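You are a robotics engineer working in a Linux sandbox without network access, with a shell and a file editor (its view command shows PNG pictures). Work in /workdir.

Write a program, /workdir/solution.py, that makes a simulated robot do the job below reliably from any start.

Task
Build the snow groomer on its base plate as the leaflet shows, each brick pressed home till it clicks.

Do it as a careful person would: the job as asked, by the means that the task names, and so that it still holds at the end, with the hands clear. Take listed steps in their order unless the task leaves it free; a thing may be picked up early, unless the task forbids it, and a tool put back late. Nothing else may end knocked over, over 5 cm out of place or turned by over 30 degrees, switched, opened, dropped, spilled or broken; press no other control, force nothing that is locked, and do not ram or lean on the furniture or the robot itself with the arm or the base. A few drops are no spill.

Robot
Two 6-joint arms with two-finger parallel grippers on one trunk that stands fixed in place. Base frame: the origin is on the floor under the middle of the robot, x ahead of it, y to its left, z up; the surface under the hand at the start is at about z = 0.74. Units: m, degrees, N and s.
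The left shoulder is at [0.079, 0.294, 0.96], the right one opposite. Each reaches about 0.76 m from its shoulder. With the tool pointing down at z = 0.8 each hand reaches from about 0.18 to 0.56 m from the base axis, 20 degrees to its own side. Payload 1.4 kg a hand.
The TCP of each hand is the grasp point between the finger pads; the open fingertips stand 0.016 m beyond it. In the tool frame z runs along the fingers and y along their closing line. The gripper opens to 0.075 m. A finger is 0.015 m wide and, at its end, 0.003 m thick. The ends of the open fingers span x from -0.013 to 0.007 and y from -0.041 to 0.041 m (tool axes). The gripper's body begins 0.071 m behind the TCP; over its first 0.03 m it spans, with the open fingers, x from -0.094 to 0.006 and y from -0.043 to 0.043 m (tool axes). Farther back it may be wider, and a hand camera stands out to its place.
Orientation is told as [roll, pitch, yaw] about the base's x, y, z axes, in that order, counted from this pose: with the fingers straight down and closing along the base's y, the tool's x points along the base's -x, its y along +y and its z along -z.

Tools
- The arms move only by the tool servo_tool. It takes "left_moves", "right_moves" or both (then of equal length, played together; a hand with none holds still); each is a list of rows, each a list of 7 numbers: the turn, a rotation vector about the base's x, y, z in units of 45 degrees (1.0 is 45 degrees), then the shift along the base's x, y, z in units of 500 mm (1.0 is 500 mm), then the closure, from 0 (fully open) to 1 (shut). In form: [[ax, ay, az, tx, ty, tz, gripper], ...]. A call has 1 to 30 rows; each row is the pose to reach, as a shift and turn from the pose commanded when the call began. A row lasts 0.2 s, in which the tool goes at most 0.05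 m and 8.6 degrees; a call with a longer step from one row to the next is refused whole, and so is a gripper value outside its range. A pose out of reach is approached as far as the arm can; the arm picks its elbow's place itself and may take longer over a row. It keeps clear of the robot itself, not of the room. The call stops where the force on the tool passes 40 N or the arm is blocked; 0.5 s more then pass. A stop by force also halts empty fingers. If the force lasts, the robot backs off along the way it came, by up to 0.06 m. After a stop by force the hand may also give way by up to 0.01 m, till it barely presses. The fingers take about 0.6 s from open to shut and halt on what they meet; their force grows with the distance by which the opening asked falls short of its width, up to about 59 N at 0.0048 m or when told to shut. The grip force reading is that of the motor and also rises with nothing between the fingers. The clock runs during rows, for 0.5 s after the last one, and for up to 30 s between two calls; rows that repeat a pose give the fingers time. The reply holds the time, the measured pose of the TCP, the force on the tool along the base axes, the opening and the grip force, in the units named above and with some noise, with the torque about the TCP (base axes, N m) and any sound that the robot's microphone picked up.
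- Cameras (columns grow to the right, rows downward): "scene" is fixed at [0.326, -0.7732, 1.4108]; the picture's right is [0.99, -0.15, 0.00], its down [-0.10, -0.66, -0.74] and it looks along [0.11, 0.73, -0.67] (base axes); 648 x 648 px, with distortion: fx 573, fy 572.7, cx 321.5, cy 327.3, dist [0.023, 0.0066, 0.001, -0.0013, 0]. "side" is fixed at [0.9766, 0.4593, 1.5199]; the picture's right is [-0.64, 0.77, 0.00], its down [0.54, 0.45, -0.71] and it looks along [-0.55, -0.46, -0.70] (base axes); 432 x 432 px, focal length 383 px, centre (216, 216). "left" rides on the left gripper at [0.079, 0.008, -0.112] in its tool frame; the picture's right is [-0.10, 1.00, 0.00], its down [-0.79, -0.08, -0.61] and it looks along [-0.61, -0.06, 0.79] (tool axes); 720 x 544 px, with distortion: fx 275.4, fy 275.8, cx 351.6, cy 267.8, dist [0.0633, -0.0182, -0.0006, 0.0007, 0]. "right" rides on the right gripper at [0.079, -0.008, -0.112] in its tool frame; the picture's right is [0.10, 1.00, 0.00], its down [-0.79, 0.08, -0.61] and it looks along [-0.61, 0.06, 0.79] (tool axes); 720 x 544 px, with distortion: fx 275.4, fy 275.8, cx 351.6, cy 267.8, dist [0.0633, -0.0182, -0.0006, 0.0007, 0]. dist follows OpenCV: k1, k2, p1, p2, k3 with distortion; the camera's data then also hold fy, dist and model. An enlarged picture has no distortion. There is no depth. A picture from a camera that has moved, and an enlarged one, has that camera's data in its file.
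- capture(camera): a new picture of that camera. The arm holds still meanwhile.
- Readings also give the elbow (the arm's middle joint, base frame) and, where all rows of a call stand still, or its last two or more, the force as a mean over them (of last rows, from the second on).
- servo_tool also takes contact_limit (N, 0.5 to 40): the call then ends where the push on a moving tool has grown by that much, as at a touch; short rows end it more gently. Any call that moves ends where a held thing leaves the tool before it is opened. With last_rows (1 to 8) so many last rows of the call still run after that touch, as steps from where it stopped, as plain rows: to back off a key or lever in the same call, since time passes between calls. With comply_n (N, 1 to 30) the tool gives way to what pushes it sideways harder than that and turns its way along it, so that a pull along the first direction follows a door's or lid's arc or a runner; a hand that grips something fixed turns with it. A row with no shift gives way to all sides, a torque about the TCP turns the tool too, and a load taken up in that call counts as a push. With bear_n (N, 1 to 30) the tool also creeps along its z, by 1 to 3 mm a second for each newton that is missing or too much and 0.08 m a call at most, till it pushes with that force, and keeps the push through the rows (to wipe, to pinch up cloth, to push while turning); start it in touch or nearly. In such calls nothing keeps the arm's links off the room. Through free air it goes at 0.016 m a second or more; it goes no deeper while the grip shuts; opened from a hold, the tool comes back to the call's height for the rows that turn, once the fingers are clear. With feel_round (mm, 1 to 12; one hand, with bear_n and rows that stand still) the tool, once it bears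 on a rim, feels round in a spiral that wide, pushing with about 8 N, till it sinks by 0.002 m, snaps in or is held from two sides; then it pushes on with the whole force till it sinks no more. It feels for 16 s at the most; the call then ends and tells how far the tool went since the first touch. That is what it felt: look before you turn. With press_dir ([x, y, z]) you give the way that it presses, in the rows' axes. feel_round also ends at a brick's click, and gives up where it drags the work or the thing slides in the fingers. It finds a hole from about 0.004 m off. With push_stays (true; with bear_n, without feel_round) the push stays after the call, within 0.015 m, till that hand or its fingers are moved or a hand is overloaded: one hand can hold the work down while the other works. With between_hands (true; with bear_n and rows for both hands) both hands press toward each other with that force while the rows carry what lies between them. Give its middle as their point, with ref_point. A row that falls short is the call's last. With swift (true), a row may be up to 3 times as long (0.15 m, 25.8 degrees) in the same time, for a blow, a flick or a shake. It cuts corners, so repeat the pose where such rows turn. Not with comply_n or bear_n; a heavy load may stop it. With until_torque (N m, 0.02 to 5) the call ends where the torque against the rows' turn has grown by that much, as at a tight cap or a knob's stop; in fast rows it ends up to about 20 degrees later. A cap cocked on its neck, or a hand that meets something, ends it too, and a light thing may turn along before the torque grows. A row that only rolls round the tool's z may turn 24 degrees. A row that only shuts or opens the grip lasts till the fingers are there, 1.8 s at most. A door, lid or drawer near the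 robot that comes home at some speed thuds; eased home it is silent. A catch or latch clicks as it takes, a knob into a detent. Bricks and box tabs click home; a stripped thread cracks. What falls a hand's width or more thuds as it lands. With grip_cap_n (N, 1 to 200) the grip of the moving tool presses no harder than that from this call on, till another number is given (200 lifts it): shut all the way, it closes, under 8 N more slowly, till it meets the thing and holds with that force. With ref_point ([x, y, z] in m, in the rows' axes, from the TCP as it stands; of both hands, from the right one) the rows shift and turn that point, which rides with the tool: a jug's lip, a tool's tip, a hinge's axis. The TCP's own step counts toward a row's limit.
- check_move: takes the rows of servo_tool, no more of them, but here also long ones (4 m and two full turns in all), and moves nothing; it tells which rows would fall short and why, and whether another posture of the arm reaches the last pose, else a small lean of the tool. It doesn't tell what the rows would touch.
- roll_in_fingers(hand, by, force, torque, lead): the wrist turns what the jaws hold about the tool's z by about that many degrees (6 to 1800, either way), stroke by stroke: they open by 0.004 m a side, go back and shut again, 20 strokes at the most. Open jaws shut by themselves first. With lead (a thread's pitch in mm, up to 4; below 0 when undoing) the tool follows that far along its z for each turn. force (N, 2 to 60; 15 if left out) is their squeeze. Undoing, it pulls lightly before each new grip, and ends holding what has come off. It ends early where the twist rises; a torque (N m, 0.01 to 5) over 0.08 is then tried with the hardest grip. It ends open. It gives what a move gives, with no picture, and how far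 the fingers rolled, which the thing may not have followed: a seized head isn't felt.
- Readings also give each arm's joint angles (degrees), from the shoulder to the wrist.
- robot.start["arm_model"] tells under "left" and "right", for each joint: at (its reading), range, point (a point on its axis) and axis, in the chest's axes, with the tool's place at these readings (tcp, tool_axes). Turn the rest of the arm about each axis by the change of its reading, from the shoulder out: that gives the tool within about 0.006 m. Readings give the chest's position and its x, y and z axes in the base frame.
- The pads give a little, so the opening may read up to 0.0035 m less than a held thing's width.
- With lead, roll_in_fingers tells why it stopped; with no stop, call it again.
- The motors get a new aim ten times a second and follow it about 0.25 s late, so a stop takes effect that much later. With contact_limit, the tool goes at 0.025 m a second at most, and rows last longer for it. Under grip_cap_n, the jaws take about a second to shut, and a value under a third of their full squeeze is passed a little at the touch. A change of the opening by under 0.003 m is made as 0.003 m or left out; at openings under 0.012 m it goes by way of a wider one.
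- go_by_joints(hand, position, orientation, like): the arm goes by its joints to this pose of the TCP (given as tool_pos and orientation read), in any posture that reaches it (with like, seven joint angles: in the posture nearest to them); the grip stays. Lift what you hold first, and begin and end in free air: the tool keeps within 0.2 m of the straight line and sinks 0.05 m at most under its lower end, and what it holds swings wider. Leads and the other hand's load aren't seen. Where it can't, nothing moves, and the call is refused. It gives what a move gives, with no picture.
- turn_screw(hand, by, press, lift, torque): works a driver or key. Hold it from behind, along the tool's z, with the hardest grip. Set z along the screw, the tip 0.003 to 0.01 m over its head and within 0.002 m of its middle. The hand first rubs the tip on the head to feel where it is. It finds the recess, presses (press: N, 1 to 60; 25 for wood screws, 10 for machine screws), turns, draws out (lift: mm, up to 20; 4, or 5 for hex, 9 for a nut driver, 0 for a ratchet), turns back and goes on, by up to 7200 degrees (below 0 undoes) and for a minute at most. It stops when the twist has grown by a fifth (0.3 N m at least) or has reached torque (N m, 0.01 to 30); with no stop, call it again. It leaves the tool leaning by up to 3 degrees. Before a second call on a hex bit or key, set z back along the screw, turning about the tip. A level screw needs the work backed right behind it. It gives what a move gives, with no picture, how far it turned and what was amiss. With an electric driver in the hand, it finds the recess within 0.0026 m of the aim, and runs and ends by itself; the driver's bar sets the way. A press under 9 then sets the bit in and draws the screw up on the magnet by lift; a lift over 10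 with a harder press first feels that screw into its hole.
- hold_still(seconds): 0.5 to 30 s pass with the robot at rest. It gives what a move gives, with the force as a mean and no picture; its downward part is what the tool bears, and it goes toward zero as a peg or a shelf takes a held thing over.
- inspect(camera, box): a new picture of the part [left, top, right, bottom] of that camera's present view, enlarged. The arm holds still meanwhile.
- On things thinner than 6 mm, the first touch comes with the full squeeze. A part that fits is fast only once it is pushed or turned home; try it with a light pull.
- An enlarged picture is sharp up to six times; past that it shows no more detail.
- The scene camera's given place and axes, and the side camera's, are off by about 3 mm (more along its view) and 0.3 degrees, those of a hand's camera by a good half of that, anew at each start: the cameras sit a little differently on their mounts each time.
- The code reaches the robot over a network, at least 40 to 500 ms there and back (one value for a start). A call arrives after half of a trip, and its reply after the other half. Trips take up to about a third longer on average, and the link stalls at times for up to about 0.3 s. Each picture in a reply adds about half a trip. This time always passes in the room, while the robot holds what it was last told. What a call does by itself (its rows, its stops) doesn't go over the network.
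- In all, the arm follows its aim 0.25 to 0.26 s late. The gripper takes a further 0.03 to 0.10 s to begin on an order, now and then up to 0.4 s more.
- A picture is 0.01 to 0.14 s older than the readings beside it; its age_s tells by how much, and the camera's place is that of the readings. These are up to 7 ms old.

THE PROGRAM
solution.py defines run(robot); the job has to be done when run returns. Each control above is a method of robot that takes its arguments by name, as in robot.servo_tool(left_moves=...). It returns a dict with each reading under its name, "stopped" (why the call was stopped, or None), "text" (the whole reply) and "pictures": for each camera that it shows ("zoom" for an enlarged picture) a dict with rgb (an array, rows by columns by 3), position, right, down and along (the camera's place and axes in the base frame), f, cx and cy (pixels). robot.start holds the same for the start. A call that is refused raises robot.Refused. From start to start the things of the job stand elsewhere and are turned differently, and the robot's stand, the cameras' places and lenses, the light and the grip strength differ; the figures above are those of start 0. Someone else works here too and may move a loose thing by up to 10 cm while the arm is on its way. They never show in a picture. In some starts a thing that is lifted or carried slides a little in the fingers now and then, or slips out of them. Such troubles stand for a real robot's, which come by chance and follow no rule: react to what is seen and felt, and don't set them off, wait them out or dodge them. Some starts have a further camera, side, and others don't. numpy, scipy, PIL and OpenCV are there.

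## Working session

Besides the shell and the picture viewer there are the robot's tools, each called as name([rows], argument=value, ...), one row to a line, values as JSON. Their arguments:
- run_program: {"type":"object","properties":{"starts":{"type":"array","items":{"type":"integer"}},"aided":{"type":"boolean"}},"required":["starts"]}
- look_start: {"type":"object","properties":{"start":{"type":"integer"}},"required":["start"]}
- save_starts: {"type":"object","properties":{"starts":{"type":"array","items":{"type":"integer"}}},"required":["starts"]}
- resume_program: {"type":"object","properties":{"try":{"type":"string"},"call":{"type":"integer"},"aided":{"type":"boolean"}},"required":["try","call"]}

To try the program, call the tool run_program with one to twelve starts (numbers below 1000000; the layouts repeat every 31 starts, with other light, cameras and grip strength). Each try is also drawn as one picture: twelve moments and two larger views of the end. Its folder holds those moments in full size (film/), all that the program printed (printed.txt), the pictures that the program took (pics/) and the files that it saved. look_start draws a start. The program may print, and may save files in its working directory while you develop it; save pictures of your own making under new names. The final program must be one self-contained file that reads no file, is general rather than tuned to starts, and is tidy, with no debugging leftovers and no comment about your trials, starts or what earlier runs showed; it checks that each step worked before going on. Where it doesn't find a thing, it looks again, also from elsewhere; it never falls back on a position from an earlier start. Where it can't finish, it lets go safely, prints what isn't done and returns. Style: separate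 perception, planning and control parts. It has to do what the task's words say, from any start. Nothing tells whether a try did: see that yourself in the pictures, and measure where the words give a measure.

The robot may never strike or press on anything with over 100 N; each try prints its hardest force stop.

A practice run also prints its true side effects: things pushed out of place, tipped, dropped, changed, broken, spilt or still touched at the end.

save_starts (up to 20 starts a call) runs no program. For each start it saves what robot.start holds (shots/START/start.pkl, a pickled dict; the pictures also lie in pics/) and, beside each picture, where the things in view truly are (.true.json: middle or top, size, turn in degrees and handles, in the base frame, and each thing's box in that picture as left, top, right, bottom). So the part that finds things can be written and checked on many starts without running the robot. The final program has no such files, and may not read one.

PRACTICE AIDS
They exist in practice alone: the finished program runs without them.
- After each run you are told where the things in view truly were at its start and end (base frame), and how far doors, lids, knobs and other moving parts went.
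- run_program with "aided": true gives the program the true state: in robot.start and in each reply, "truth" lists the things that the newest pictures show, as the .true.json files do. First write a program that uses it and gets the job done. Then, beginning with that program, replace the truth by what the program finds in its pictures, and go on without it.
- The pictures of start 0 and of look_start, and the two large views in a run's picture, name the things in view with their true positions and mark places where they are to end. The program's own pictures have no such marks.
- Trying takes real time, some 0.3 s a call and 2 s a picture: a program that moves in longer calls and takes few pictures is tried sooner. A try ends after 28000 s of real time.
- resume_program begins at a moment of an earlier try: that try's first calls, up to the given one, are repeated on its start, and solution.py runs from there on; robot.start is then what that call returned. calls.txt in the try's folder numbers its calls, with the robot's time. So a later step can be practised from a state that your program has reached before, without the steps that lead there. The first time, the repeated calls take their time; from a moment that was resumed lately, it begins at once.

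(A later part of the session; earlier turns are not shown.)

```bash
cd /workdir; cat src/a_geometry.py src/b_bricks.py
```

```text
"""Builds the snow groomer of the leaflet on its base plate."""
import functools
import itertools
from dataclasses import dataclass, field

import cv2
import numpy as np
from scipy.optimize import least_squares, linear_sum_assignment
from scipy.spatial import ConvexHull
from scipy.spatial.transform import Rotation

# ======================================================================================
# Geometry
# ======================================================================================

UP = np.array([0.0, 0.0, 1.0])
TOOL_DOWN = np.diag([-1.0, 1.0, -1.0])


def unit(v):
    return v / np.maximum(np.linalg.norm(v, axis=-1, keepdims=True), 1e-12)


def wrap(angle, period=2 * np.pi):
    return (angle + period / 2) % period - period / 2


def frame(position=(0, 0, 0), rotation=None):
    pose = np.eye(4)
    pose[:3, 3] = position
    if rotation is not None:
        pose[:3, :3] = rotation
    return pose


def turn(vector):
    return cv2.Rodrigues(np.asarray(vector, float))[0]


def rotvec(rotation):
    return Rotation.from_matrix(rotation[:3, :3]).as_rotvec()


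def twist(v):
    """The pose with shift v[:3] and rotation vector v[3:6]."""
    return frame(v[:3], turn(v[3:6]))


def twists(rows):
    poses = np.tile(np.eye(4), (len(rows), 1, 1))
    poses[:, :3, :3], poses[:, :3, 3] = Rotation.from_rotvec(rows[:, 3:]).as_matrix(), rows[:, :3]
    return poses


def untwist(pose):
    return np.r_[pose[:3, 3], rotvec(pose)]


def upright(x, y, z, yaw):
    return frame((x, y, z), turn(UP * yaw))


def yaw_of(pose):
    return np.arctan2(pose[1, 0] - pose[0, 1], pose[0, 0] + pose[1, 1])


def tilt_of(pose):
    return np.arccos(np.clip(pose[2, 2], -1, 1))


def inv(pose):
    return frame(-pose[:3, :3].T @ pose[:3, 3], pose[:3, :3].T)


def apply(pose, points):
    return np.asarray(points) @ pose[:3, :3].T + pose[:3, 3]


def shifted(pose, shift):
    """One pose or a stack of them, moved along the base's axes."""
    return pose + frame(shift) - np.eye(4)


def raised(pose, height):
    return shifted(pose, UP * height)


def turned(pose, vector, pivot):
    """The pose turned about an axis through the pivot."""
    return frame(pivot) @ frame(rotation=turn(vector)) @ frame(-pivot) @ pose


def between(a, b, share):
    return frame(a[:3, 3] + share * (b - a)[:3, 3], turn(share * rotvec(b[:3, :3] @ a[:3, :3].T)) @ a[:3, :3])


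def tool_rotation(heading, tilt):
    """The fingers close across the heading and point along it by the tilt; the camera is behind them."""
    return turn(UP * heading) @ turn([0, -tilt, 0]) @ TOOL_DOWN


def gap(a, b):
    """Distance and angle between two poses."""
    return np.linalg.norm(a[:3, 3] - b[:3, 3]), np.linalg.norm(rotvec(a[:3, :3] @ b[:3, :3].T))


class Kinematics:
    """One arm's joints, from the arm model in the start readings. Angles are in radians."""

    def __init__(self, model, chest):
        used = [i for i, axis in enumerate(model["axis"]) if np.any(axis)]
        self.used = used
        self.at = np.radians(model["at"])[used]
        self.low, self.high = np.radians(model["range"])[used].T
        self.points = np.array(model["point"])[used] + chest
        self.axes = unit(np.array(model["axis"], float)[used])
        left, _, right = np.linalg.svd(np.array(model["tool_axes"]).T)
        self.tool = frame(np.array(model["tcp"]) + chest, left @ right)
        base, shoulder, elbow, wrist, roll = self.points[:5]
        self.base = base[:2]
        self.shoulder = np.array([np.linalg.norm(shoulder[:2] - base[:2]), shoulder[2]])
        self.upper, self.fore = np.linalg.norm(elbow - shoulder), np.linalg.norm(wrist - elbow)
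        centre = roll + self.axes[4] * ((wrist - roll) @ self.axes[4])
        self.drop = np.linalg.norm(centre - wrist)
        self.centre = apply(inv(self.tool), centre)
        self.signs = np.array([self.axes[0, 2], 1, 1, 1,
                               np.sign(self.axes[4, :2] @ (shoulder - base)[:2]),
                               np.sign(self.axes[5] @ self.tool[:3, 2])])
        self.zero = np.zeros(6)
        self.zero = self.at - self.inverse(self.tool)

    def forward(self, q):
        pose = np.eye(4)
        for point, axis, angle in zip(self.points, self.axes, q - self.at):
            rotation = turn(axis * angle)
            pose = pose @ frame(point - rotation @ point, rotation)
        return pose @ self.tool

    def inverse(self, pose):
        """Joint angles (elbow up) for one pose or a stack of them; NaN where out of reach."""
        x, z = pose[..., :3, 0], pose[..., :3, 2]
        centre = pose[..., :3, :3] @ self.centre + pose[..., :3, 3]
        out = centre[..., :2] - self.base
        azimuth = np.arctan2(out[..., 1], out[..., 0])
        radial = np.stack([np.cos(azimuth), np.sin(azimuth), 0 * azimuth], -1)
        normal = np.cross(UP, radial)
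        pitch = np.arctan2((z * radial).sum(-1), z[..., 2]) % (2 * np.pi)
        roll = np.arcsin(np.clip((z * normal).sum(-1), -1, 1))
        back = unit(np.cross(normal, z))
        spin = np.arctan2((np.cross(back, x) * z).sum(-1), (back * x).sum(-1))
        r = np.linalg.norm(out, axis=-1) - self.drop * np.sin(pitch) - self.shoulder[0]
        h = centre[..., 2] - self.drop * np.cos(pitch) - self.shoulder[1]
        cosine = (r * r + h * h - self.upper ** 2 - self.fore ** 2) / (2 * self.upper * self.fore)
        bend = np.arccos(np.where(abs(cosine) <= 1, cosine, np.nan))
        lean = np.arctan2(r, h) - np.arctan2(self.fore * np.sin(bend), self.upper + self.fore * np.cos(bend))
        return np.stack([azimuth, lean, bend, pitch - lean - bend, roll, spin], -1) * self.signs + self.zero


# ======================================================================================
# The bricks, the leaflet and the hand
# ======================================================================================

PITCH, BRICK, THIN = 0.016, 0.0192, 0.0064
STUD_HEIGHT, STUD_RADIUS, STUD_BORE = 0.0042, 0.00463, 0.00292
PLAY = 0.00025      # a side stands this far inside its grid line, and its lower edge as far up
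LIP = 0.0069        # height of the low side of a slope


def hull_planes(points):
    return ConvexHull(points).equations


def line_samples(a, b, step):
    count = max(2, int(np.linalg.norm(b - a) / step))
    share = (np.arange(count)[:, None] + 0.5) / count
    return a + share * (b - a), np.tile(unit(b - a), (count, 1))


def ring_samples(centres, radius, count):
    a = 2 * np.pi * (np.arange(count) + 0.5) / count
    ring, along = np.c_[np.cos(a), np.sin(a), 0 * a], np.c_[-np.sin(a), np.cos(a), 0 * a]
    return (np.asarray(centres)[:, None] + radius * ring).reshape(-1, 3), np.tile(along, (len(centres), 1))


class Shape:
    """A kind of brick. Its origin is the middle of its underside; a slope falls toward +x."""

    def __init__(self, name, colour, nx, ny, height=BRICK, form="box"):
        self.name, self.colour, self.height, self.form = name, colour, height, form
        self.half = np.array([nx, ny]) * PITCH / 2 - PLAY
        self.radius = self.half[0] if form == "round" else np.linalg.norm(self.half)
        self.period = 2 * np.pi if form == "slope" else np.pi / 2 if nx == ny else np.pi
        if form == "round" and nx == 1:
            self.period = np.pi / 6
        self.turns = np.array([upright(0, 0, 0, a) for a in np.arange(0, 2 * np.pi - 0.01, self.period)])
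        self.studs = np.array([[(i - (nx - 1) / 2) * PITCH, (j - (ny - 1) / 2) * PITCH, height]
                               for i in range(1 if form == "slope" else nx) for j in range(ny)])
        hx, hy = self.half
        if form == "round":
            self.corners = ring_samples([[0, 0, PLAY], [0, 0, height]], hx, 24)[0]
            body = [ring_samples([[0, 0, z]], hx, 16 * nx + 12) for z in (PLAY, height)]
        else:
            section = [(-hx, PLAY), (hx, PLAY), (hx, height), (-hx, height)]
            if form == "slope":
                section[2:3] = [(hx, LIP), (0, height)]
            ends = np.array([[[x, y, z] for x, z in section] for y in (-hy, hy)])
            self.corners = ends.reshape(-1, 3)
            edges = list(zip(*ends)) + [(end[i - 1], end[i]) for end in ends for i in range(len(end))]
            body = [line_samples(a, b, 0.002) for a, b in edges]
        self.planes = hull_planes(self.corners)
        tops = self.studs + UP * STUD_HEIGHT
        rings = [ring_samples(tops, STUD_RADIUS, 12), ring_samples(tops, STUD_BORE, 12),
                 ring_samples(self.studs, STUD_RADIUS, 12)]
        self.points = np.vstack([p for p, _ in body + rings])
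        self.tangents = np.vstack([t for _, t in body + rings])
        self.on_body = np.arange(len(self.points)) < sum(len(p) for p, _ in body)
        self.outline = np.vstack([self.corners, ring_samples(tops, STUD_RADIUS, 8)[0]])

    def __repr__(self):
        return self.name


BASE_PLATE = Shape("base plate", "blue", 12, 8, THIN)
GREY_2X4 = Shape("grey 2x4 brick", "grey", 2, 4)
BLACK_2X4 = Shape("black 2x4 brick", "black", 2, 4)
WHITE_2X4 = Shape("white 2x4 brick", "white", 2, 4)
RED_2X6 = Shape("red 2x6 brick", "red", 2, 6)
RED_PLATE = Shape("red 2x4 plate", "red", 2, 4, THIN)
YELLOW_1X2 = Shape("yellow 1x2 brick", "yellow", 1, 2)
YELLOW_SLOPE = Shape("yellow 2x4 slope", "yellow", 2, 4, form="slope")
RED_SLOPE = Shape("red 2x4 slope", "red", 2, 4, form="slope")
BLACK_SLOPE = Shape("black 2x2 slope", "black", 2, 2, form="slope")
GREY_ROUND = Shape("grey round brick", "grey", 1, 1, form="round")
ORANGE_ROUND = Shape("orange round brick", "orange", 2, 2, form="round")


@dataclass(eq=False)
class Seat:
    """Where the leaflet puts a brick: its middle in studs from the plate's corner stud."""
    step: int
    shape: Shape
    u: float
    v: float
    level: float
    turned: float = 0

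    @property
    def pose(self):
        return upright((self.u - 5.5) * PITCH, (self.v - 3.5) * PITCH, THIN + self.level * BRICK,
                       np.radians(self.turned))


LEAFLET = [
    Seat(2, GREY_2X4, 0.5, 3.5, 0), Seat(2, YELLOW_SLOPE, 10.5, 3.5, 0),
    Seat(3, BLACK_SLOPE, 7.5, 1.5, 0), Seat(3, BLACK_SLOPE, 7.5, 5.5, 0),
    Seat(4, BLACK_2X4, 4.5, 1.5, 0, 90), Seat(4, BLACK_2X4, 4.5, 5.5, 0, 90),
    Seat(5, YELLOW_1X2, 7, 1.5, 1), Seat(5, YELLOW_1X2, 7, 5.5, 1), Seat(5, RED_2X6, 5.5, 3.5, 1),
    Seat(6, RED_2X6, 3.5, 3.5, 1),
    Seat(7, WHITE_2X4, 5.5, 3.5, 2),
    Seat(8, RED_PLATE, 5.5, 3.5, 3), Seat(8, RED_SLOPE, 3.5, 3.5, 2, 180),
    Seat(9, GREY_ROUND, 4, 2, 3), Seat(9, ORANGE_ROUND, 5.5, 3.5, 3 + THIN / BRICK),
]

TABLE = 0.74        # about; the true height is measured
OPEN = 0.075
TIP = 0.016         # the fingertips' place along the tool's z
FINGER_POINT = np.array([0.0071, 0.0, 0.0138])       # between the fingers' corners that stand out in their camera
# Sections of a finger, from its tip up: z, least x, greatest x, thickness (tool frame).
FINGER = np.array([[TIP, -0.0055, 0.007, 0.0025], [-0.012, -0.030, 0.007, 0.0067],
                   [-0.033, -0.052, 0.008, 0.016], [-0.060, -0.097, 0.009, 0.028]])


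def box_points(low, high, step=1.0):
    axes = [np.linspace(a, b, int((b - a) / step) + 2) for a, b in zip(low, high)]
    return np.array(list(itertools.product(*axes)))


# The gripper's body, the wrist motor, the camera's arm and the camera (tool frame).
HAND = np.vstack([box_points((-0.097, -0.055, -0.1), (0.009, 0.055, -0.06), 0.041),
                  box_points((-0.135, -0.03, -0.2), (-0.07, 0.03, -0.14)),
                  box_points((0.0, -0.008, -0.131), (0.075, 0.008, -0.13), 0.02),
                  apply(frame((0.086, 0, -0.122), turn([0, -0.66, 0])),
                        box_points((-0.011, -0.019, -0.011), (0.011, 0.019, 0.011), 0.02))])


def hand_blocks(opening, grown):
    """Corner points of the convex pieces of the hand that its own camera sees."""
    fingers = [np.array([[x, side * (opening / 2 + y), z + grown] for z, x0, x1, thick in FINGER[i:i + 2]
                         for x in (x0 - grown, x1 + grown) for y in (-grown / 2, thick + grown)])
               for side in (-1, 1) for i in range(len(FINGER) - 1)]
    return fingers + [box_points((-0.097, -0.06, -0.12), (0.009 + grown, 0.06, -0.06 + grown))]


@functools.lru_cache(None)
def hand_points(narrowest, widest):
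    """Points on the hand while the fingers move between two openings."""
    points = []
    for z in TIP - np.array([0, 3, 6, 10, 14, 19, 25, 32, 40, 50, 62]) / 1000:
        x0, x1, thick = (np.interp(-z, -FINGER[:, 0], FINGER[:, i]) for i in (1, 2, 3))
        points += [[x, side * y, z] for x in np.linspace(x0, x1, 3 + int((x1 - x0) / 0.02))
                   for y in (narrowest / 2, widest / 2 + thick) for side in (-1, 1)]
    return np.vstack([points, HAND])
```

```bash
cd /workdir; cat src/c_vision.py
```

```text
# ======================================================================================
# Perception: fitting known shapes to pictures
# ======================================================================================

def camera_pose(picture):
    left, _, right = np.linalg.svd(np.c_[picture["right"], picture["down"], picture["along"]])
    return frame(picture["position"], left @ right)


class View:
    """An undistorted picture. `pose` is the camera's place in the frame that things are given in."""

    def __init__(self, picture):
        self.rgb = np.asarray(picture["rgb"], np.uint8)
        self.f = np.array([picture["f"], picture.get("fy", picture["f"])], float)
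        self.c = np.array([picture["cx"], picture["cy"]], float)
        self.size = np.array(self.rgb.shape[1::-1])
        self.valid = np.ones(self.rgb.shape[:2], np.uint8)
        if np.any(picture.get("dist", 0)):
            matrix = np.array([[self.f[0], 0, self.c[0]], [0, self.f[1], self.c[1]], [0, 0, 1]])
            maps = cv2.initUndistortRectifyMap(matrix, np.array(picture["dist"], float), None, matrix,
                                               tuple(self.size), cv2.CV_32FC1)
            self.rgb = cv2.remap(self.rgb, *maps, cv2.INTER_CUBIC, borderMode=cv2.BORDER_REPLICATE)
            self.valid = cv2.remap(self.valid, *maps, cv2.INTER_NEAREST)
        self.pose = self.told = camera_pose(picture)
        self.log = cv2.GaussianBlur(np.log(self.rgb.astype(np.float32) + 12), (0, 0), 0.8)
        self.blockers = []      # convex things that ride with the camera, as planes in its frame
        self.hand_mask = np.zeros(self.valid.shape, bool)
        self.leeway = np.array([0.03, 0.03, 0.01, 0.02, 0.02, 0.2])     # how far off things may seem in it
        self._fields = {}

    @property
    def eye(self):
        return self.pose[:3, 3]

    def pixels(self, local):
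        return local[..., :2] / np.maximum(local[..., 2:], 1e-3) * self.f + self.c

    def project(self, points):
        return self.pixels(apply(inv(self.pose), points))

    def onto_level(self, pixels, z):
        rays = np.concatenate([(pixels - self.c) / self.f, np.ones_like(pixels[..., :1])], -1) @ self.pose[:3, :3].T
        return self.eye + rays * (z - self.eye[2]) / np.minimum(rays[..., 2:], -1e-6)

    def inside(self, pixels, border=3):
        return ((pixels >= border) & (pixels < self.size - 1 - border)).all(-1)

    def at(self, image, pixels):
        column, row = np.moveaxis(np.clip(pixels + 0.5, 0, self.size - 1).astype(int), -1, 0)
        return image[row, column]

    def scale(self, point):
        """Pixels to a metre at that point."""
        return self.f[0] / max(apply(inv(self.pose), point)[2], 0.03)

    def edge_field(self, blur):
        """Edge directions as doubled-angle vectors of length up to 1, whatever the contrast."""
        blur = 2 ** (round(2 * np.log2(max(blur, 0.5))) / 2)
        if not self._fields:
            gx, gy = cv2.Sobel(self.log, -1, 1, 0) / 8, cv2.Sobel(self.log, -1, 0, 1) / 8
            power = (gx * gx + gy * gy).sum(2)
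            weight = 1 / (power + 0.015 ** 2 + 3 * np.median(power))
            self._fields[0] = np.dstack([(gx * gx - gy * gy).sum(2) * weight, 2 * (gx * gy).sum(2) * weight])
        if blur not in self._fields:
            doubled = cv2.GaussianBlur(self._fields[0], (0, 0), blur) * max(1, blur / 1.5) ** 0.7
            doubled[[0, -1]] = doubled[:, [0, -1]] = 0
            self._fields[blur] = doubled
        return self._fields[blur]


def behind_planes(planes, points, eye):
    """Which points a convex body hides from the eye."""
    height = points @ planes[:, :3].T + planes[:, 3] + 0.00005
    rate = (eye - points) @ planes[:, :3].T
    rate[abs(rate) < 1e-9] = 1e-9
    reach = -height / rate
    enter = np.where(rate < 0, reach, 0).max(1).clip(0)
    return enter < np.where(rate > 0, reach, 1).min(1).clip(None, 1)


def behind_studs(studs, points, eye):
    """Which points the studs on one top face hide from the eye."""
    hidden = np.zeros(len(points), bool)
    ray = eye - points
    rise = np.where(abs(ray[:, 2]) < 1e-9, 1e-9, ray[:, 2])
    ends = np.sort((studs[0, 2] + np.array([0, STUD_HEIGHT - 0.0001]) - points[:, 2:]) / rise[:, None]).clip(0, 1)
    low = np.flatnonzero(ends[:, 1] > ends[:, 0])
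    flat, offset = ray[low, None, :2], studs[None, :, :2] - points[low, None, :2]
    share = ((offset * flat).sum(2) / ((flat * flat).sum(2) + 1e-12)).clip(ends[low, :1], ends[low, 1:])
    hidden[low] = (((offset - share[..., None] * flat) ** 2).sum(2) < (STUD_RADIUS - 0.0002) ** 2).any(1)
    return hidden


def hidden_by(view, points, others):
    """Which points lie behind the other things, given as (shape, pose), or behind the hand."""
    hidden = np.zeros(len(points), bool)
    for shape, pose in others:
        local, eye = apply(inv(pose), points), apply(inv(pose), view.eye)
        hidden |= behind_planes(shape.planes, local, eye) | behind_studs(shape.studs, local, eye)
    local = apply(inv(view.pose), points)
    for planes in view.blockers:
        hidden |= behind_planes(planes, local, np.zeros(3))
    return hidden


class Edges:
    """The edge points of a rigid group of shapes that show in a view when it stands near `pose`."""

    def __init__(self, view, parts, pose, others=(), border=3):
        points, tangents, on_body, owner = [], [], [], []
        for index, (shape, place) in enumerate(parts):
            p, t, b = shape.points, shape.tangents, shape.on_body
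            if shape.form == "round":
                eye = apply(inv(pose @ place), view.eye)
                side = unit(np.cross(UP, eye)) * shape.radius * 1.01
                for foot in (side, -side):
                    more, along = line_samples(foot, foot + UP * shape.height, 0.0015)
                    p, t, b = np.r_[p, more], np.r_[t, along], np.r_[b, np.ones(len(more), bool)]
            points.append(apply(place, p))
            tangents.append(t @ place[:3, :3].T)
            on_body.append(b)
            owner.append(np.full(len(p), index))
        points, tangents, on_body, owner = map(np.concatenate, (points, tangents, on_body, owner))
        world = apply(pose, points)
        seen = view.inside(view.project(world), border)
        seen[seen] = ~hidden_by(view, world[seen], [(s, pose @ p) for s, p in parts] + list(others))
        self.view = view
        self.points, self.tangents, self.on_body, self.owner = points[seen], tangents[seen], on_body[seen], owner[seen]

    def __len__(self):
        return len(self.points)

    def _project(self, poses, pick=slice(None)):
        """Pixels and unit normals of the points, and the points in the camera's frame."""
        to_camera = inv(self.view.pose) @ poses
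        rotation = np.swapaxes(to_camera[..., :3, :3], -1, -2)
        local = self.points[pick] @ rotation + to_camera[..., None, :3, 3]
        along = self.tangents[pick] @ rotation
        along = unit(along[..., :2] * local[..., 2:] - local[..., :2] * along[..., 2:])
        return self.view.pixels(local), along[..., ::-1] * [-1, 1], local

    def agreement(self, poses, blur=1.0, pick=slice(None)):
        """For each point, how well the picture's edge direction agrees with it (-1 to 1)."""
        pixels, normal, _ = self._project(poses, pick)
        doubled = self.view.at(self.view.edge_field(blur), pixels)
        nx, ny = normal[..., 0], normal[..., 1]
        return doubled[..., 0] * (nx * nx - ny * ny) + doubled[..., 1] * 2 * nx * ny

    def score(self, poses, blur=1.0, most=None):
        """Mean agreement for one pose or a stack; outlines and studs count alike."""
        poses = np.asarray(poses)
        if poses.ndim == 3 and len(poses) > 1000:
            return np.concatenate([self.score(poses[i:i + 1000], blur, most) for i in range(0, len(poses), 1000)])
        total = np.zeros(poses.shape[:-2])
        for group in (np.flatnonzero(self.on_body), np.flatnonzero(~self.on_body)):
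            if most and len(group) > most // 2:
                group = np.random.default_rng(0).choice(group, most // 2, replace=False)
            if len(group):
                total = total + self.agreement(poses, blur, group).sum(-1) / max(len(group), 12) / 2
        return total

    def slopes(self, pose):
        """How far each edge moves across itself in the picture by a twist of the pose."""
        _, normal, local = self._project(pose)
        flat = normal * self.view.f / local[:, 2:]
        by_shift = np.c_[flat, -(flat * local[:, :2]).sum(1) / local[:, 2]] @ (inv(self.view.pose) @ pose)[:3, :3]
        return np.c_[by_shift, np.cross(self.points, by_shift)]

    def equations(self, pose, reach):
        """The slopes, the offsets to the strongest edges within `reach` pixels, and their weights."""
        pixels, normal, _ = self._project(pose)
        steps = np.arange(-reach - 1, reach + 1.01, 0.5)
        probe = (pixels[:, None] + normal[:, None] * steps[:, None]).astype(np.float32)
        profile = cv2.remap(self.view.log, probe[..., 0], probe[..., 1], cv2.INTER_CUBIC,
                            borderMode=cv2.BORDER_REPLICATE)
        slope = np.linalg.norm(profile[:, 2:] - profile[:, :-2], axis=2)
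        middle = slope[:, 1:-1]
        peaks = (middle >= slope[:, :-2]) & (middle > slope[:, 2:])
        merit = peaks * np.sqrt(middle) * np.exp(-0.5 * (steps[2:-2] / reach) ** 2)
        best, rows = merit.argmax(1), np.arange(len(self))
        a, b, c = slope[rows, best], slope[rows, best + 1], slope[rows, best + 2]
        offset = steps[2:-2][best] + (0.25 * (a - c) / np.minimum(a - 2 * b + c, -1e-9)).clip(-0.25, 0.25)
        weight = peaks[rows, best] * b * b / (b * b + 0.04 ** 2)
        return self.slopes(pose), offset, weight

    def climb(self, pose, leeway, size):
        """Moves the pose uphill on the blurred score, which reaches about `size` pixels, past the nearest edges."""
        slopes, random = self.slopes(pose), np.random.default_rng(0)
        spread = np.linalg.cholesky(np.linalg.inv(slopes.T @ slopes / len(self) / size ** 2 + np.diag(1 / np.square(leeway))))
        moved = np.zeros(6)
        for share in (1, 1, 1, 0.7, 0.7, 0.5, 0.5, 0.35):
            steps = random.normal(size=(50, 6)) @ spread.T * share * 0.45
            tries = moved + np.r_[steps, -steps]
            merit = self.score(pose @ twists(tries), 0.7 * size * share, most=400) - 0.004 * ((tries / leeway) ** 2).sum(1)
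            moved = tries[np.argsort(-merit)[:10]].mean(0)
        return pose @ twist(moved)


def refine(views, parts, pose, leeway, others=(), reaches=(4, 3, 2, 1.5, 1.5), prior=None):
    """Moves the pose till the edges fit; `leeway` holds six standard deviations in its own axes."""
    prior, stiffness = pose if prior is None else prior, np.diag(1 / np.square(leeway))
    edges = [e for e in (Edges(view, parts, pose, others) for view in views) if len(e) > 5]
    for reach in reaches if edges else ():
        slopes, offset, weight = map(np.concatenate, zip(*(e.equations(pose, reach) for e in edges)))
        pull, step = stiffness @ untwist(inv(pose) @ prior), np.zeros(6)
        for width in (reach, reach / 2, reach / 3):
            weighted = slopes.T * (weight / (1 + ((offset - slopes @ step) / width) ** 2) ** 2)
            step = np.linalg.solve(weighted @ slopes + stiffness, weighted @ offset + pull)
        pose = pose @ twist(step)
    return pose


def match(view, parts, pose, others=()):
    edges = Edges(view, parts, pose, others)
    return float(edges.score(pose)) if len(edges) else 0.0


def pose_grid(pose, spans, steps):
    """All poses within the spans (three shifts, three turns, own axes) round a pose."""
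    axes = [np.arange(-int(span / step + 0.5), int(span / step + 0.5) + 1) * step if span else [0.0]
            for span, step in zip(spans, steps)]
    return pose @ twists(np.stack(np.meshgrid(*axes, indexing="ij"), -1).reshape(-1, 6))


def search(view, parts, pose, spans, leeway, others=(), step=0.0015, tries=4):
    """The best-fitting pose within the spans round a guess, and its score."""
    edges = Edges(view, parts, pose, others)
    if len(edges) < 10:
        return pose, 0.0
    extent = max(np.sqrt(edges.points.var(0).sum()) * 1.2, 0.008)
    grid = pose_grid(pose, spans, [step] * 3 + [step / extent] * 3)
    blur = 0.55 * step * view.scale(pose[:3, 3])
    scores = edges.score(grid, blur, most=300)
    found = []
    for _ in range(tries):
        best = grid[scores.argmax()]
        start = edges.climb(best, leeway, max(2.0, 2 * blur))
        fitted = refine([view], parts, start, leeway, others, (max(2.5, blur), 2.5, 2, 1.5, 1.5), best)
        found.append((fitted, match(view, parts, fitted, others)))
        apart = np.linalg.norm(grid[:, :3, 3] - best[:3, 3], axis=1) + extent * np.linalg.norm(
            grid[:, :3, :3] - best[:3, :3], axis=(1, 2)) / np.sqrt(2)
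        scores[apart < 2.5 * step] = -np.inf
        if not np.isfinite(scores.max()):
            break
    return max(found, key=lambda f: f[1])


def alone(shape):
    return [(shape, np.eye(4))]


FREE = np.array([0.01, 0.01, 0.01, 0.1, 0.1, 0.1])
ON_TABLE = np.array([0.01, 0.01, 0.002, 0.005, 0.005, 0.2])
```

```bash
cd /workdir; cat src/d_survey.py src/e_calib.py
```

```text
# ======================================================================================
# Perception: finding things by their colour against the mat
# ======================================================================================

WORK_AREA = np.array([[0.15, -0.85], [0.95, 0.85]])     # least and greatest x and y that are looked at


def in_work_area(points):
    return ((points[..., :2] > WORK_AREA[0]) & (points[..., :2] < WORK_AREA[1])).all(-1)


def silhouette(view, points, grow=0):
    mask = np.zeros(view.valid.shape, np.uint8)
    if (apply(inv(view.pose), points)[:, 2] > 0.02).all():
        hull = cv2.convexHull(np.round(view.project(points)).astype(np.int32))
        cv2.fillConvexPoly(mask, hull, 1)
        if grow:
            cv2.polylines(mask, [hull], True, 1, 2 * int(np.ceil(grow)))
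    return mask > 0


def morph(mask, operation, size):
    kernel = cv2.getStructuringElement(cv2.MORPH_ELLIPSE, (int(size) | 1,) * 2)
    return cv2.morphologyEx(mask.astype(np.uint8), operation, kernel) > 0


def regions(mask):
    """The connected parts of a mask, largest first."""
    count, labels, stats, _ = cv2.connectedComponentsWithStats(mask.astype(np.uint8))
    return [labels == i for i in sorted(range(1, count), key=lambda i: -stats[i, 4])[:60] if stats[i, 4] >= 8]


def pixels_of(mask):
    return np.argwhere(mask)[:, ::-1].astype(float)


class Colours:
    """Sorts the pixels of a view by their tint, measured against the green of the mat."""

    def __init__(self, view, table, like=None):
        red, green, blue = np.moveaxis(view.log, 2, 0)
        tint, self.level = np.dstack([red - green, blue - green]), view.log.mean(2)
        grid = np.stack(np.meshgrid(*map(np.arange, view.size)), -1).astype(float)
        self.ground = view.onto_level(grid, table)
        self.open = (view.valid > 0) & in_work_area(self.ground) & ~view.hand_mask
        green = self.open & (tint[..., 0] < -0.03) & (abs(tint[..., 1] + 0.33) < 0.2) & (self.level > 3.8)
        if green.sum() > 5000:
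            self.mat_tint, self.mat_level = np.median(tint[green], axis=0), np.median(self.level[green])
        else:
            self.mat_tint, self.mat_level = (like.mat_tint, like.mat_level) if like else ((-0.14, -0.29), 4.8)
        a, b = np.moveaxis(tint - self.mat_tint, 2, 0)
        self.mat = self.open & (np.hypot(a, 0.8 * b) < 0.1) & (self.level > self.mat_level - 0.9)
        rest = self.open & ~self.mat
        self.kinds = {"blue": rest & (b - a > 0.27) & (a < 0.04), "red": rest & (a > 0.42) & (b > -0.2 * a),
                      "warm": rest & (a > 0.15) & (b < -0.2 * a - 0.1)}
        self.kinds["plain"] = rest & ~np.any(list(self.kinds.values()), axis=0)


def fit_outline(view, shape, pose, mask):
    """Moves the pose till the shape's silhouette has the extent of the mask in all directions."""
    angles = np.arange(32) * np.pi / 16
    ways = np.array([np.cos(angles), np.sin(angles)])
    extent = (pixels_of(mask) @ ways).max(0) - 0.6      # blur spreads a patch
    per_mm = view.scale(pose[:3, 3]) / 1000

    def misfit(x):
        drawn = (view.project(apply(pose @ twist(x), shape.outline)) @ ways).max(0)
        return np.r_[(drawn - extent) / per_mm, x / view.leeway]

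    return pose @ twist(least_squares(misfit, np.zeros(6), x_scale=view.leeway, loss="cauchy", f_scale=2.5).x)


def fit_model(view, parts, pose, others=(), span=0.006):
    """The pose and score of the plate with what is built on it; the studs repeat, so their neighbours are tried."""
    fits = [search(view, parts, pose, [span, span, 0, 0, 0, 4 * span], FREE, others, step=0.002, tries=2)]
    for u, v in itertools.product((-1, 0, 1), repeat=2):
        if span > 0.004 and (u or v):
            moved = refine([view], parts, fits[0][0] @ frame((u * PITCH, v * PITCH, 0)), FREE, others)
            fits.append((moved, match(view, parts, moved, others)))
    return max(fits, key=lambda fit: fit[1])


def plate_guesses(view, colours, table, bridge):
    """Poses of the plate that the blue patches of a view suggest; gaps of `bridge` pixels don't part a patch."""
    blue = morph(colours.kinds["blue"], cv2.MORPH_OPEN, 3)
    for patch in regions(morph(blue, cv2.MORPH_CLOSE, bridge))[:4]:
        ground = view.onto_level(pixels_of(patch), table + THIN)
        centre, sides, angle = cv2.minAreaRect(ground[:, :2].astype(np.float32))
        if 0.13 < max(sides) < 0.29 and 0.08 < min(sides) < 0.2:
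            guess = upright(*centre, table, np.radians(angle + 90 * (sides[0] < sides[1])))
            yield fit_outline(view, BASE_PLATE, guess, patch)


def find_plate(camera, wide, world):
    """The pose of the plate that a wide view shows and the enlarged view that it was fitted in, or None."""
    colours, bridge = Colours(wide, world.table), 25 if world.built else 7
    for guess in plate_guesses(wide, colours, world.table, bridge):
        view = camera.look(apply(guess, BASE_PLATE.corners * 1.25), 160)
        close = plate_guesses(view, Colours(view, world.table, colours), world.table, bridge * view.f[0] / wide.f[0])
        guess = next(close, guess)
        ends = guess @ BASE_PLATE.turns
        if not world.built:
            ends = [min(ends, key=lambda end: 0 if world.plate is None else gap(end, world.plate)[1])]
        pose, score = max((fit_model(view, world.model(), end) for end in ends), key=lambda fit: fit[1])
        if score > 0.6:
            return pose, view


KINDS = {"red": "red", "yellow": "warm", "orange": "warm", "black": "plain", "grey": "plain", "white": "plain"}
SHADES = {"black": -0.9, "grey": 0.3, "white": 0.72}       # log brightness of a top against the mat's


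@dataclass(eq=False)
class Find:
    """A brick seen in a view; `shade` tells black, grey and white ones of one shape apart."""
    shape: Shape
    pose: np.ndarray
    score: float
    shade: float


def covered(view, things, grow):
    """The pixels on which these things, given as (shape, pose), show."""
    mask = np.zeros(view.valid.shape, bool)
    for shape, pose in things:
        mask |= silhouette(view, apply(pose, shape.outline), grow * view.scale(pose[:3, 3]))
    return mask


def patches(view, colours, known, grow):
    """The patches on the mat that the known things don't account for, as (kind of colour, mask)."""
    taken, found = covered(view, known, grow), []
    calm = colours.mat | taken | view.hand_mask
    for kind in ("red", "warm", "plain"):
        for patch in regions(morph(colours.kinds[kind] & ~taken, cv2.MORPH_OPEN, 3)):
            ground = colours.ground[patch]
            per_mm = view.scale(ground.mean(0)) / 1000
            ring = morph(patch, cv2.MORPH_DILATE, 9 + 8 * per_mm) & ~morph(patch, cv2.MORPH_DILATE, 5)
            thick = cv2.distanceTransform(patch.astype(np.uint8), cv2.DIST_L2, 3).max() + 0.5
            if (80 < patch.sum() / per_mm ** 2 < 16000 and thick / per_mm > 3.5 and np.ptp(ground, axis=0).max() < 0.3
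                    and colours.mat[ring].mean() > 0.25 and calm[ring].mean() > 0.4):
                found.append((kind, patch))
    return found


def shade_of(view, colours, shape, pose):
    """How bright the brick's top is against the mat round it."""
    top = silhouette(view, apply(pose, shape.corners[shape.corners[:, 2] > shape.height - 0.001] * [0.9, 0.95, 1]))
    ring = silhouette(view, apply(pose, shape.outline), 0.02 * view.scale(pose[:3, 3])) & colours.mat
    ground = np.percentile(colours.level[ring], 70) if ring.any() else colours.mat_level
    return np.percentile(colours.level[top], 55) - ground if top.any() else 0.0


def shades_in(view, bricks, table):
    """The shades of those bricks that a wide view shows whole, by brick."""
    colours, shades = Colours(view, table), {}
    for brick in bricks:
        pixels = view.project(apply(brick.pose, brick.shape.corners))
        if view.inside(pixels, 8).all() and view.at(colours.open, pixels).all():
            pose, score = search(view, alone(brick.shape), brick.pose, [0.014, 0.014, 0, 0, 0, 0], NEARBY, step=0.002, tries=2)
            if score > 0.35 and not is_gone(view, colours, brick.shape, pose):
                shades[brick] = shade_of(view, colours, brick.shape, pose)
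    return shades


def fit_patch(view, colours, patch, shapes, table, others):
    """The brick, of these shapes and standing on the table, that fits a patch best."""
    ground = view.onto_level(pixels_of(patch), table + BRICK / 2)
    middle, extent = ground.mean(0), np.linalg.norm(ground - ground.mean(0), axis=1).max()
    finds = []
    for shape in shapes:
        guess = upright(*view.onto_level(pixels_of(patch).mean(0), table + shape.height / 2)[:2], table, 0)
        span = np.clip(extent - shape.radius, 0.008, 0.03)
        whirl = 0 if len(shape.studs) == 1 else shape.period / 2
        pose, score = search(view, alone(shape), guess, [span, span, 0, 0, 0, whirl], ON_TABLE, others, step=0.002)
        mask = silhouette(view, apply(pose, shape.corners)) & colours.open
        if mask.any():
            score += 0.3 * (mask[patch].mean() - 1) - 0.8 * colours.mat[mask].mean()
            finds.append(Find(shape, pose, score, shade_of(view, colours, shape, pose)))
    return max(finds, key=lambda find: find.score, default=None)


def build_of(shape):
    return (KINDS[shape.colour], shape.form, shape.height, *shape.half)


def alike(a, b):
    """Whether two shapes differ in nothing but their shade."""
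    return build_of(a) == build_of(b)


def is_gone(view, colours, shape, pose):
    """Whether a view shows bare mat where the brick should be."""
    mask = silhouette(view, apply(pose, shape.corners))
    return mask.sum() > 20 and colours.mat[mask].mean() > 0.8


def find_bricks(camera, wide, colours, world, wanted):
    """The missing bricks that show in a wide view at places that are `wanted`; each is looked at closely."""
    shapes = world.missing()
    spots = [wide.onto_level(pixels_of(patch), world.table + BRICK / 2)
             for kind, patch in patches(wide, colours, world.things(), 0.009)
             if any(KINDS[shape.colour] == kind for shape in shapes) and wide.inside(pixels_of(patch), 2).all()]
    spots = sorted((spot for spot in spots if wanted(spot.mean(0))), key=lambda spot: np.linalg.norm(spot[0] - wide.eye))
    finds = []
    while spots:
        view = camera.look(spots[0], wide.scale(spots[0][0]) * 0.33)
        shown = [spot is spots[0] or view.inside(view.project(spot), 12).all() for spot in spots]
        middles = np.array([spot.mean(0) for spot, seen in zip(spots, shown) if seen])
        spots = [spot for spot, seen in zip(spots, shown) if not seen]
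        close, tried = Colours(view, world.table, colours), np.zeros(view.valid.shape, bool)
        for _ in range(3):
            known = world.things() + [(find.shape, find.pose) for find in finds]
            for kind, patch in patches(view, close, known, 0.004):
                middle = view.onto_level(pixels_of(patch).mean(0), world.table + BRICK / 2)
                if tried[patch].mean() < 0.9 and np.linalg.norm(middles - middle, axis=1).min() < 0.05:
                    fitting = {build_of(shape): shape for shape in shapes if KINDS[shape.colour] == kind}.values()
                    find = fit_patch(view, close, patch, fitting, world.table, known)
                    if find and find.score > 0.5:
                        finds.append(find)
                    else:
                        tried |= patch
    return finds


NEARBY = np.array([0.01, 0.01, 0.004, 0.015, 0.015, 0.2])
IN_FINGERS = np.array([0.002, 0.002, 0.002, 0.02, 0.02, 0.02])


def fit_near(view, shape, pose, span, others):
    """The pose and score of a brick that is thought to lie within `span` of this pose."""
    whirl = 0 if len(shape.studs) == 1 else min(0.2, 15 * span)
    return search(view, alone(shape), pose, [span, span, 0, 0, 0, whirl], NEARBY, others)


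def fit_held(view, shape, held, sure):
    """The pose in the tool's frame and the score of a brick in the fingers; `sure` is the score that it last had."""
    pose = refine([view], alone(shape), view.tool @ held, IN_FINGERS)
    fits = [(pose, match(view, alone(shape), pose))]
    edges = Edges(view, alone(shape), pose)
    if fits[0][1] < sure - 0.08 and len(edges) > 10:
        grid = pose_grid(view.tool, [0.01, 0.003, 0.01, 0, 0.35, 0], [0.0015, 0.0015, 0.0015, 1, 0.07, 1]) @ held
        for index in np.argsort(-edges.score(grid, 0.0008 * view.scale(pose[:3, 3]), most=200))[:12:3]:
            pose = refine([view], alone(shape), grid[index], 2 * IN_FINGERS, reaches=(7, 5, 3, 2, 1.5, 1.5))
            fits.append((pose, match(view, alone(shape), pose)))
    pose, score = max(fits, key=lambda fit: fit[1])
    return inv(view.tool) @ pose, score


# ======================================================================================
# Perception: where the hands truly are
# ======================================================================================

class ArmModel:
    """How a hand and its camera differ from the motor readings: joint offsets, sag and camera mount."""

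    SPREAD = np.r_[np.radians([1.5, 2, 2.5, 3.5, 2.5, 2.5]), np.radians([1.5, 1.5, 1.5]), [0.0025] * 3, [0.003] * 3]

    def __init__(self, kinematics, mount):
        self.kinematics, self.mount, self.base = kinematics, mount, kinematics.base
        self.values = np.zeros(len(self.SPREAD))
        self.leeway = np.array([0.05, 0.05, 0.03, 0.1, 0.1, 0.2])
        self.tips = None        # the middle between the fingertips in the camera's frame

    def offsets(self, q, values=None):
        """True joint angles less read ones."""
        values = self.values if values is None else values
        upper, fore, hand = np.moveaxis(np.sin(np.cumsum((q - self.kinematics.zero)[..., 1:4], -1)), -1, 0)
        sag = np.stack([0 * hand, upper + 0.6 * fore - 1.2, fore - 0.9, hand, 0 * hand, 0 * hand], -1)
        return values[:6] + sag * np.r_[0, values[6:9], 0, 0]

    def correction(self, q, values=None):
        """Takes the read tool pose at these joint angles to the true one."""
        return self.kinematics.forward(q + self.offsets(q, values)) @ inv(self.kinematics.forward(q))

    def true_mount(self, values=None):
        return self.mount @ twist((self.values if values is None else values)[9:])

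    def joints(self, pose):
        """The readings that go with a true pose or a stack of them; NaN where out of reach."""
        true = self.kinematics.inverse(pose)
        return true - self.offsets(true - self.offsets(true))

    def margin(self, pose):
        """How far, in degrees, the pose is from a joint's end or a stretched elbow."""
        q, low = self.joints(pose), self.kinematics.low.copy()
        low[2] = self.kinematics.zero[2] + np.radians(12) + max(0, -self.values[2])
        return np.nan_to_num(np.degrees(np.minimum(q - low, self.kinematics.high - q).min(-1)), nan=-90.0)


def finger_corner(view, guess):
    """The pixel of a finger's corner, or None unless it stands out as a dark wedge against plain ground."""
    grey = cv2.getRectSubPix(view.rgb.mean(2).astype(np.float32), (41, 41), tuple(guess))
    patch = cv2.resize(grey, None, fx=5, fy=5, interpolation=cv2.INTER_CUBIC)
    finger, ground = np.percentile(patch[150:], 10), np.median(patch[:100])
    dark = regions(patch < (finger + ground) / 2)
    if not dark or ground < 1.5 * finger:
        return None
    column, row = pixels_of(dark[0]).T
    corner = np.array([column[row < row.min() + 12].mean(), row.min()])
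    distance = np.linalg.norm(np.stack(np.meshgrid(*[np.arange(205)] * 2), -1) - corner, axis=2)
    around = patch[(distance < 35) & ~morph(dark[0], cv2.MORPH_DILATE, 21)]
    if abs(corner - 102).max() > 50 or not 0.24 < dark[0][distance < 35].mean() < 0.36:
        return None
    return guess + (corner - 102) / 5 if np.percentile(around, 97) < 1.35 * np.percentile(around, 3) else None


def find_fingertips(views, mount, opening):
    """The middle between the open fingers' corners in the camera's frame, or None."""
    lens, across, rays = views[0], np.array([0, (opening + FINGER[0, 3]) / 2, 0]), []
    for side in (-1, 1):
        guess = lens.pixels(apply(inv(mount), FINGER_POINT + side * across))
        corners = [c for c in (finger_corner(view, guess) for view in views) if c is not None]
        if not corners:
            return None
        rays.append(np.r_[(np.median(corners, axis=0) - lens.c) / lens.f, 1])
    depths = np.linalg.lstsq(np.c_[-rays[0], rays[1]], 2 * across @ mount[:3, :3], rcond=None)[0]
    middle = depths @ rays / 2
    return middle if np.linalg.norm(apply(mount, middle) - FINGER_POINT) < 0.012 else None


@dataclass
class Sighting:
    """The base plate's pose in a hand camera's frame, with the arm's readings at that moment."""
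    model: ArmModel
    q: np.ndarray
    read: np.ndarray
    plate: np.ndarray

    def seen(self, values=None):
        return self.model.correction(self.q, values) @ self.read @ self.model.true_mount(values) @ self.plate


def calibrate(sightings):
    """Fits the arms' errors so that all sightings show one level plate, and returns its pose."""
    arms = list(dict.fromkeys(s.model for s in sightings))

    def unpack(x):
        return upright(*x[:4]), dict(zip(arms, x[4:].reshape(len(arms), -1)))

    def misfit(x):
        plate, values = unpack(x)
        terms = [v / ArmModel.SPREAD for v in values.values()] + [[(plate[2, 3] - TABLE) / 0.01]]
        for s in sightings:
            shift = 0.0007 + 0.002 * np.linalg.norm(s.plate[:3, 3])
            terms.append(untwist(inv(plate) @ s.seen(values[s.model])) / np.r_[[shift] * 3, [0.004] * 3])
            terms.append((s.model.correction(s.q, values[s.model]) @ s.read - s.read)[:3, 3] / 0.02)
        for arm in arms:
            if arm.tips is not None:
                terms.append((apply(arm.true_mount(values[arm]), arm.tips) - FINGER_POINT) / 0.0002)
        return np.concatenate(terms)

    guess = sightings[0].seen()
    start = np.concatenate([[*guess[:2, 3], TABLE, yaw_of(guess)]] + [arm.values for arm in arms])
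    plate, values = unpack(least_squares(misfit, start, x_scale=0.003, loss="soft_l1", f_scale=2.0, max_nfev=25).x)
    for arm in arms:
        arm.values = values[arm]
    return plate
```

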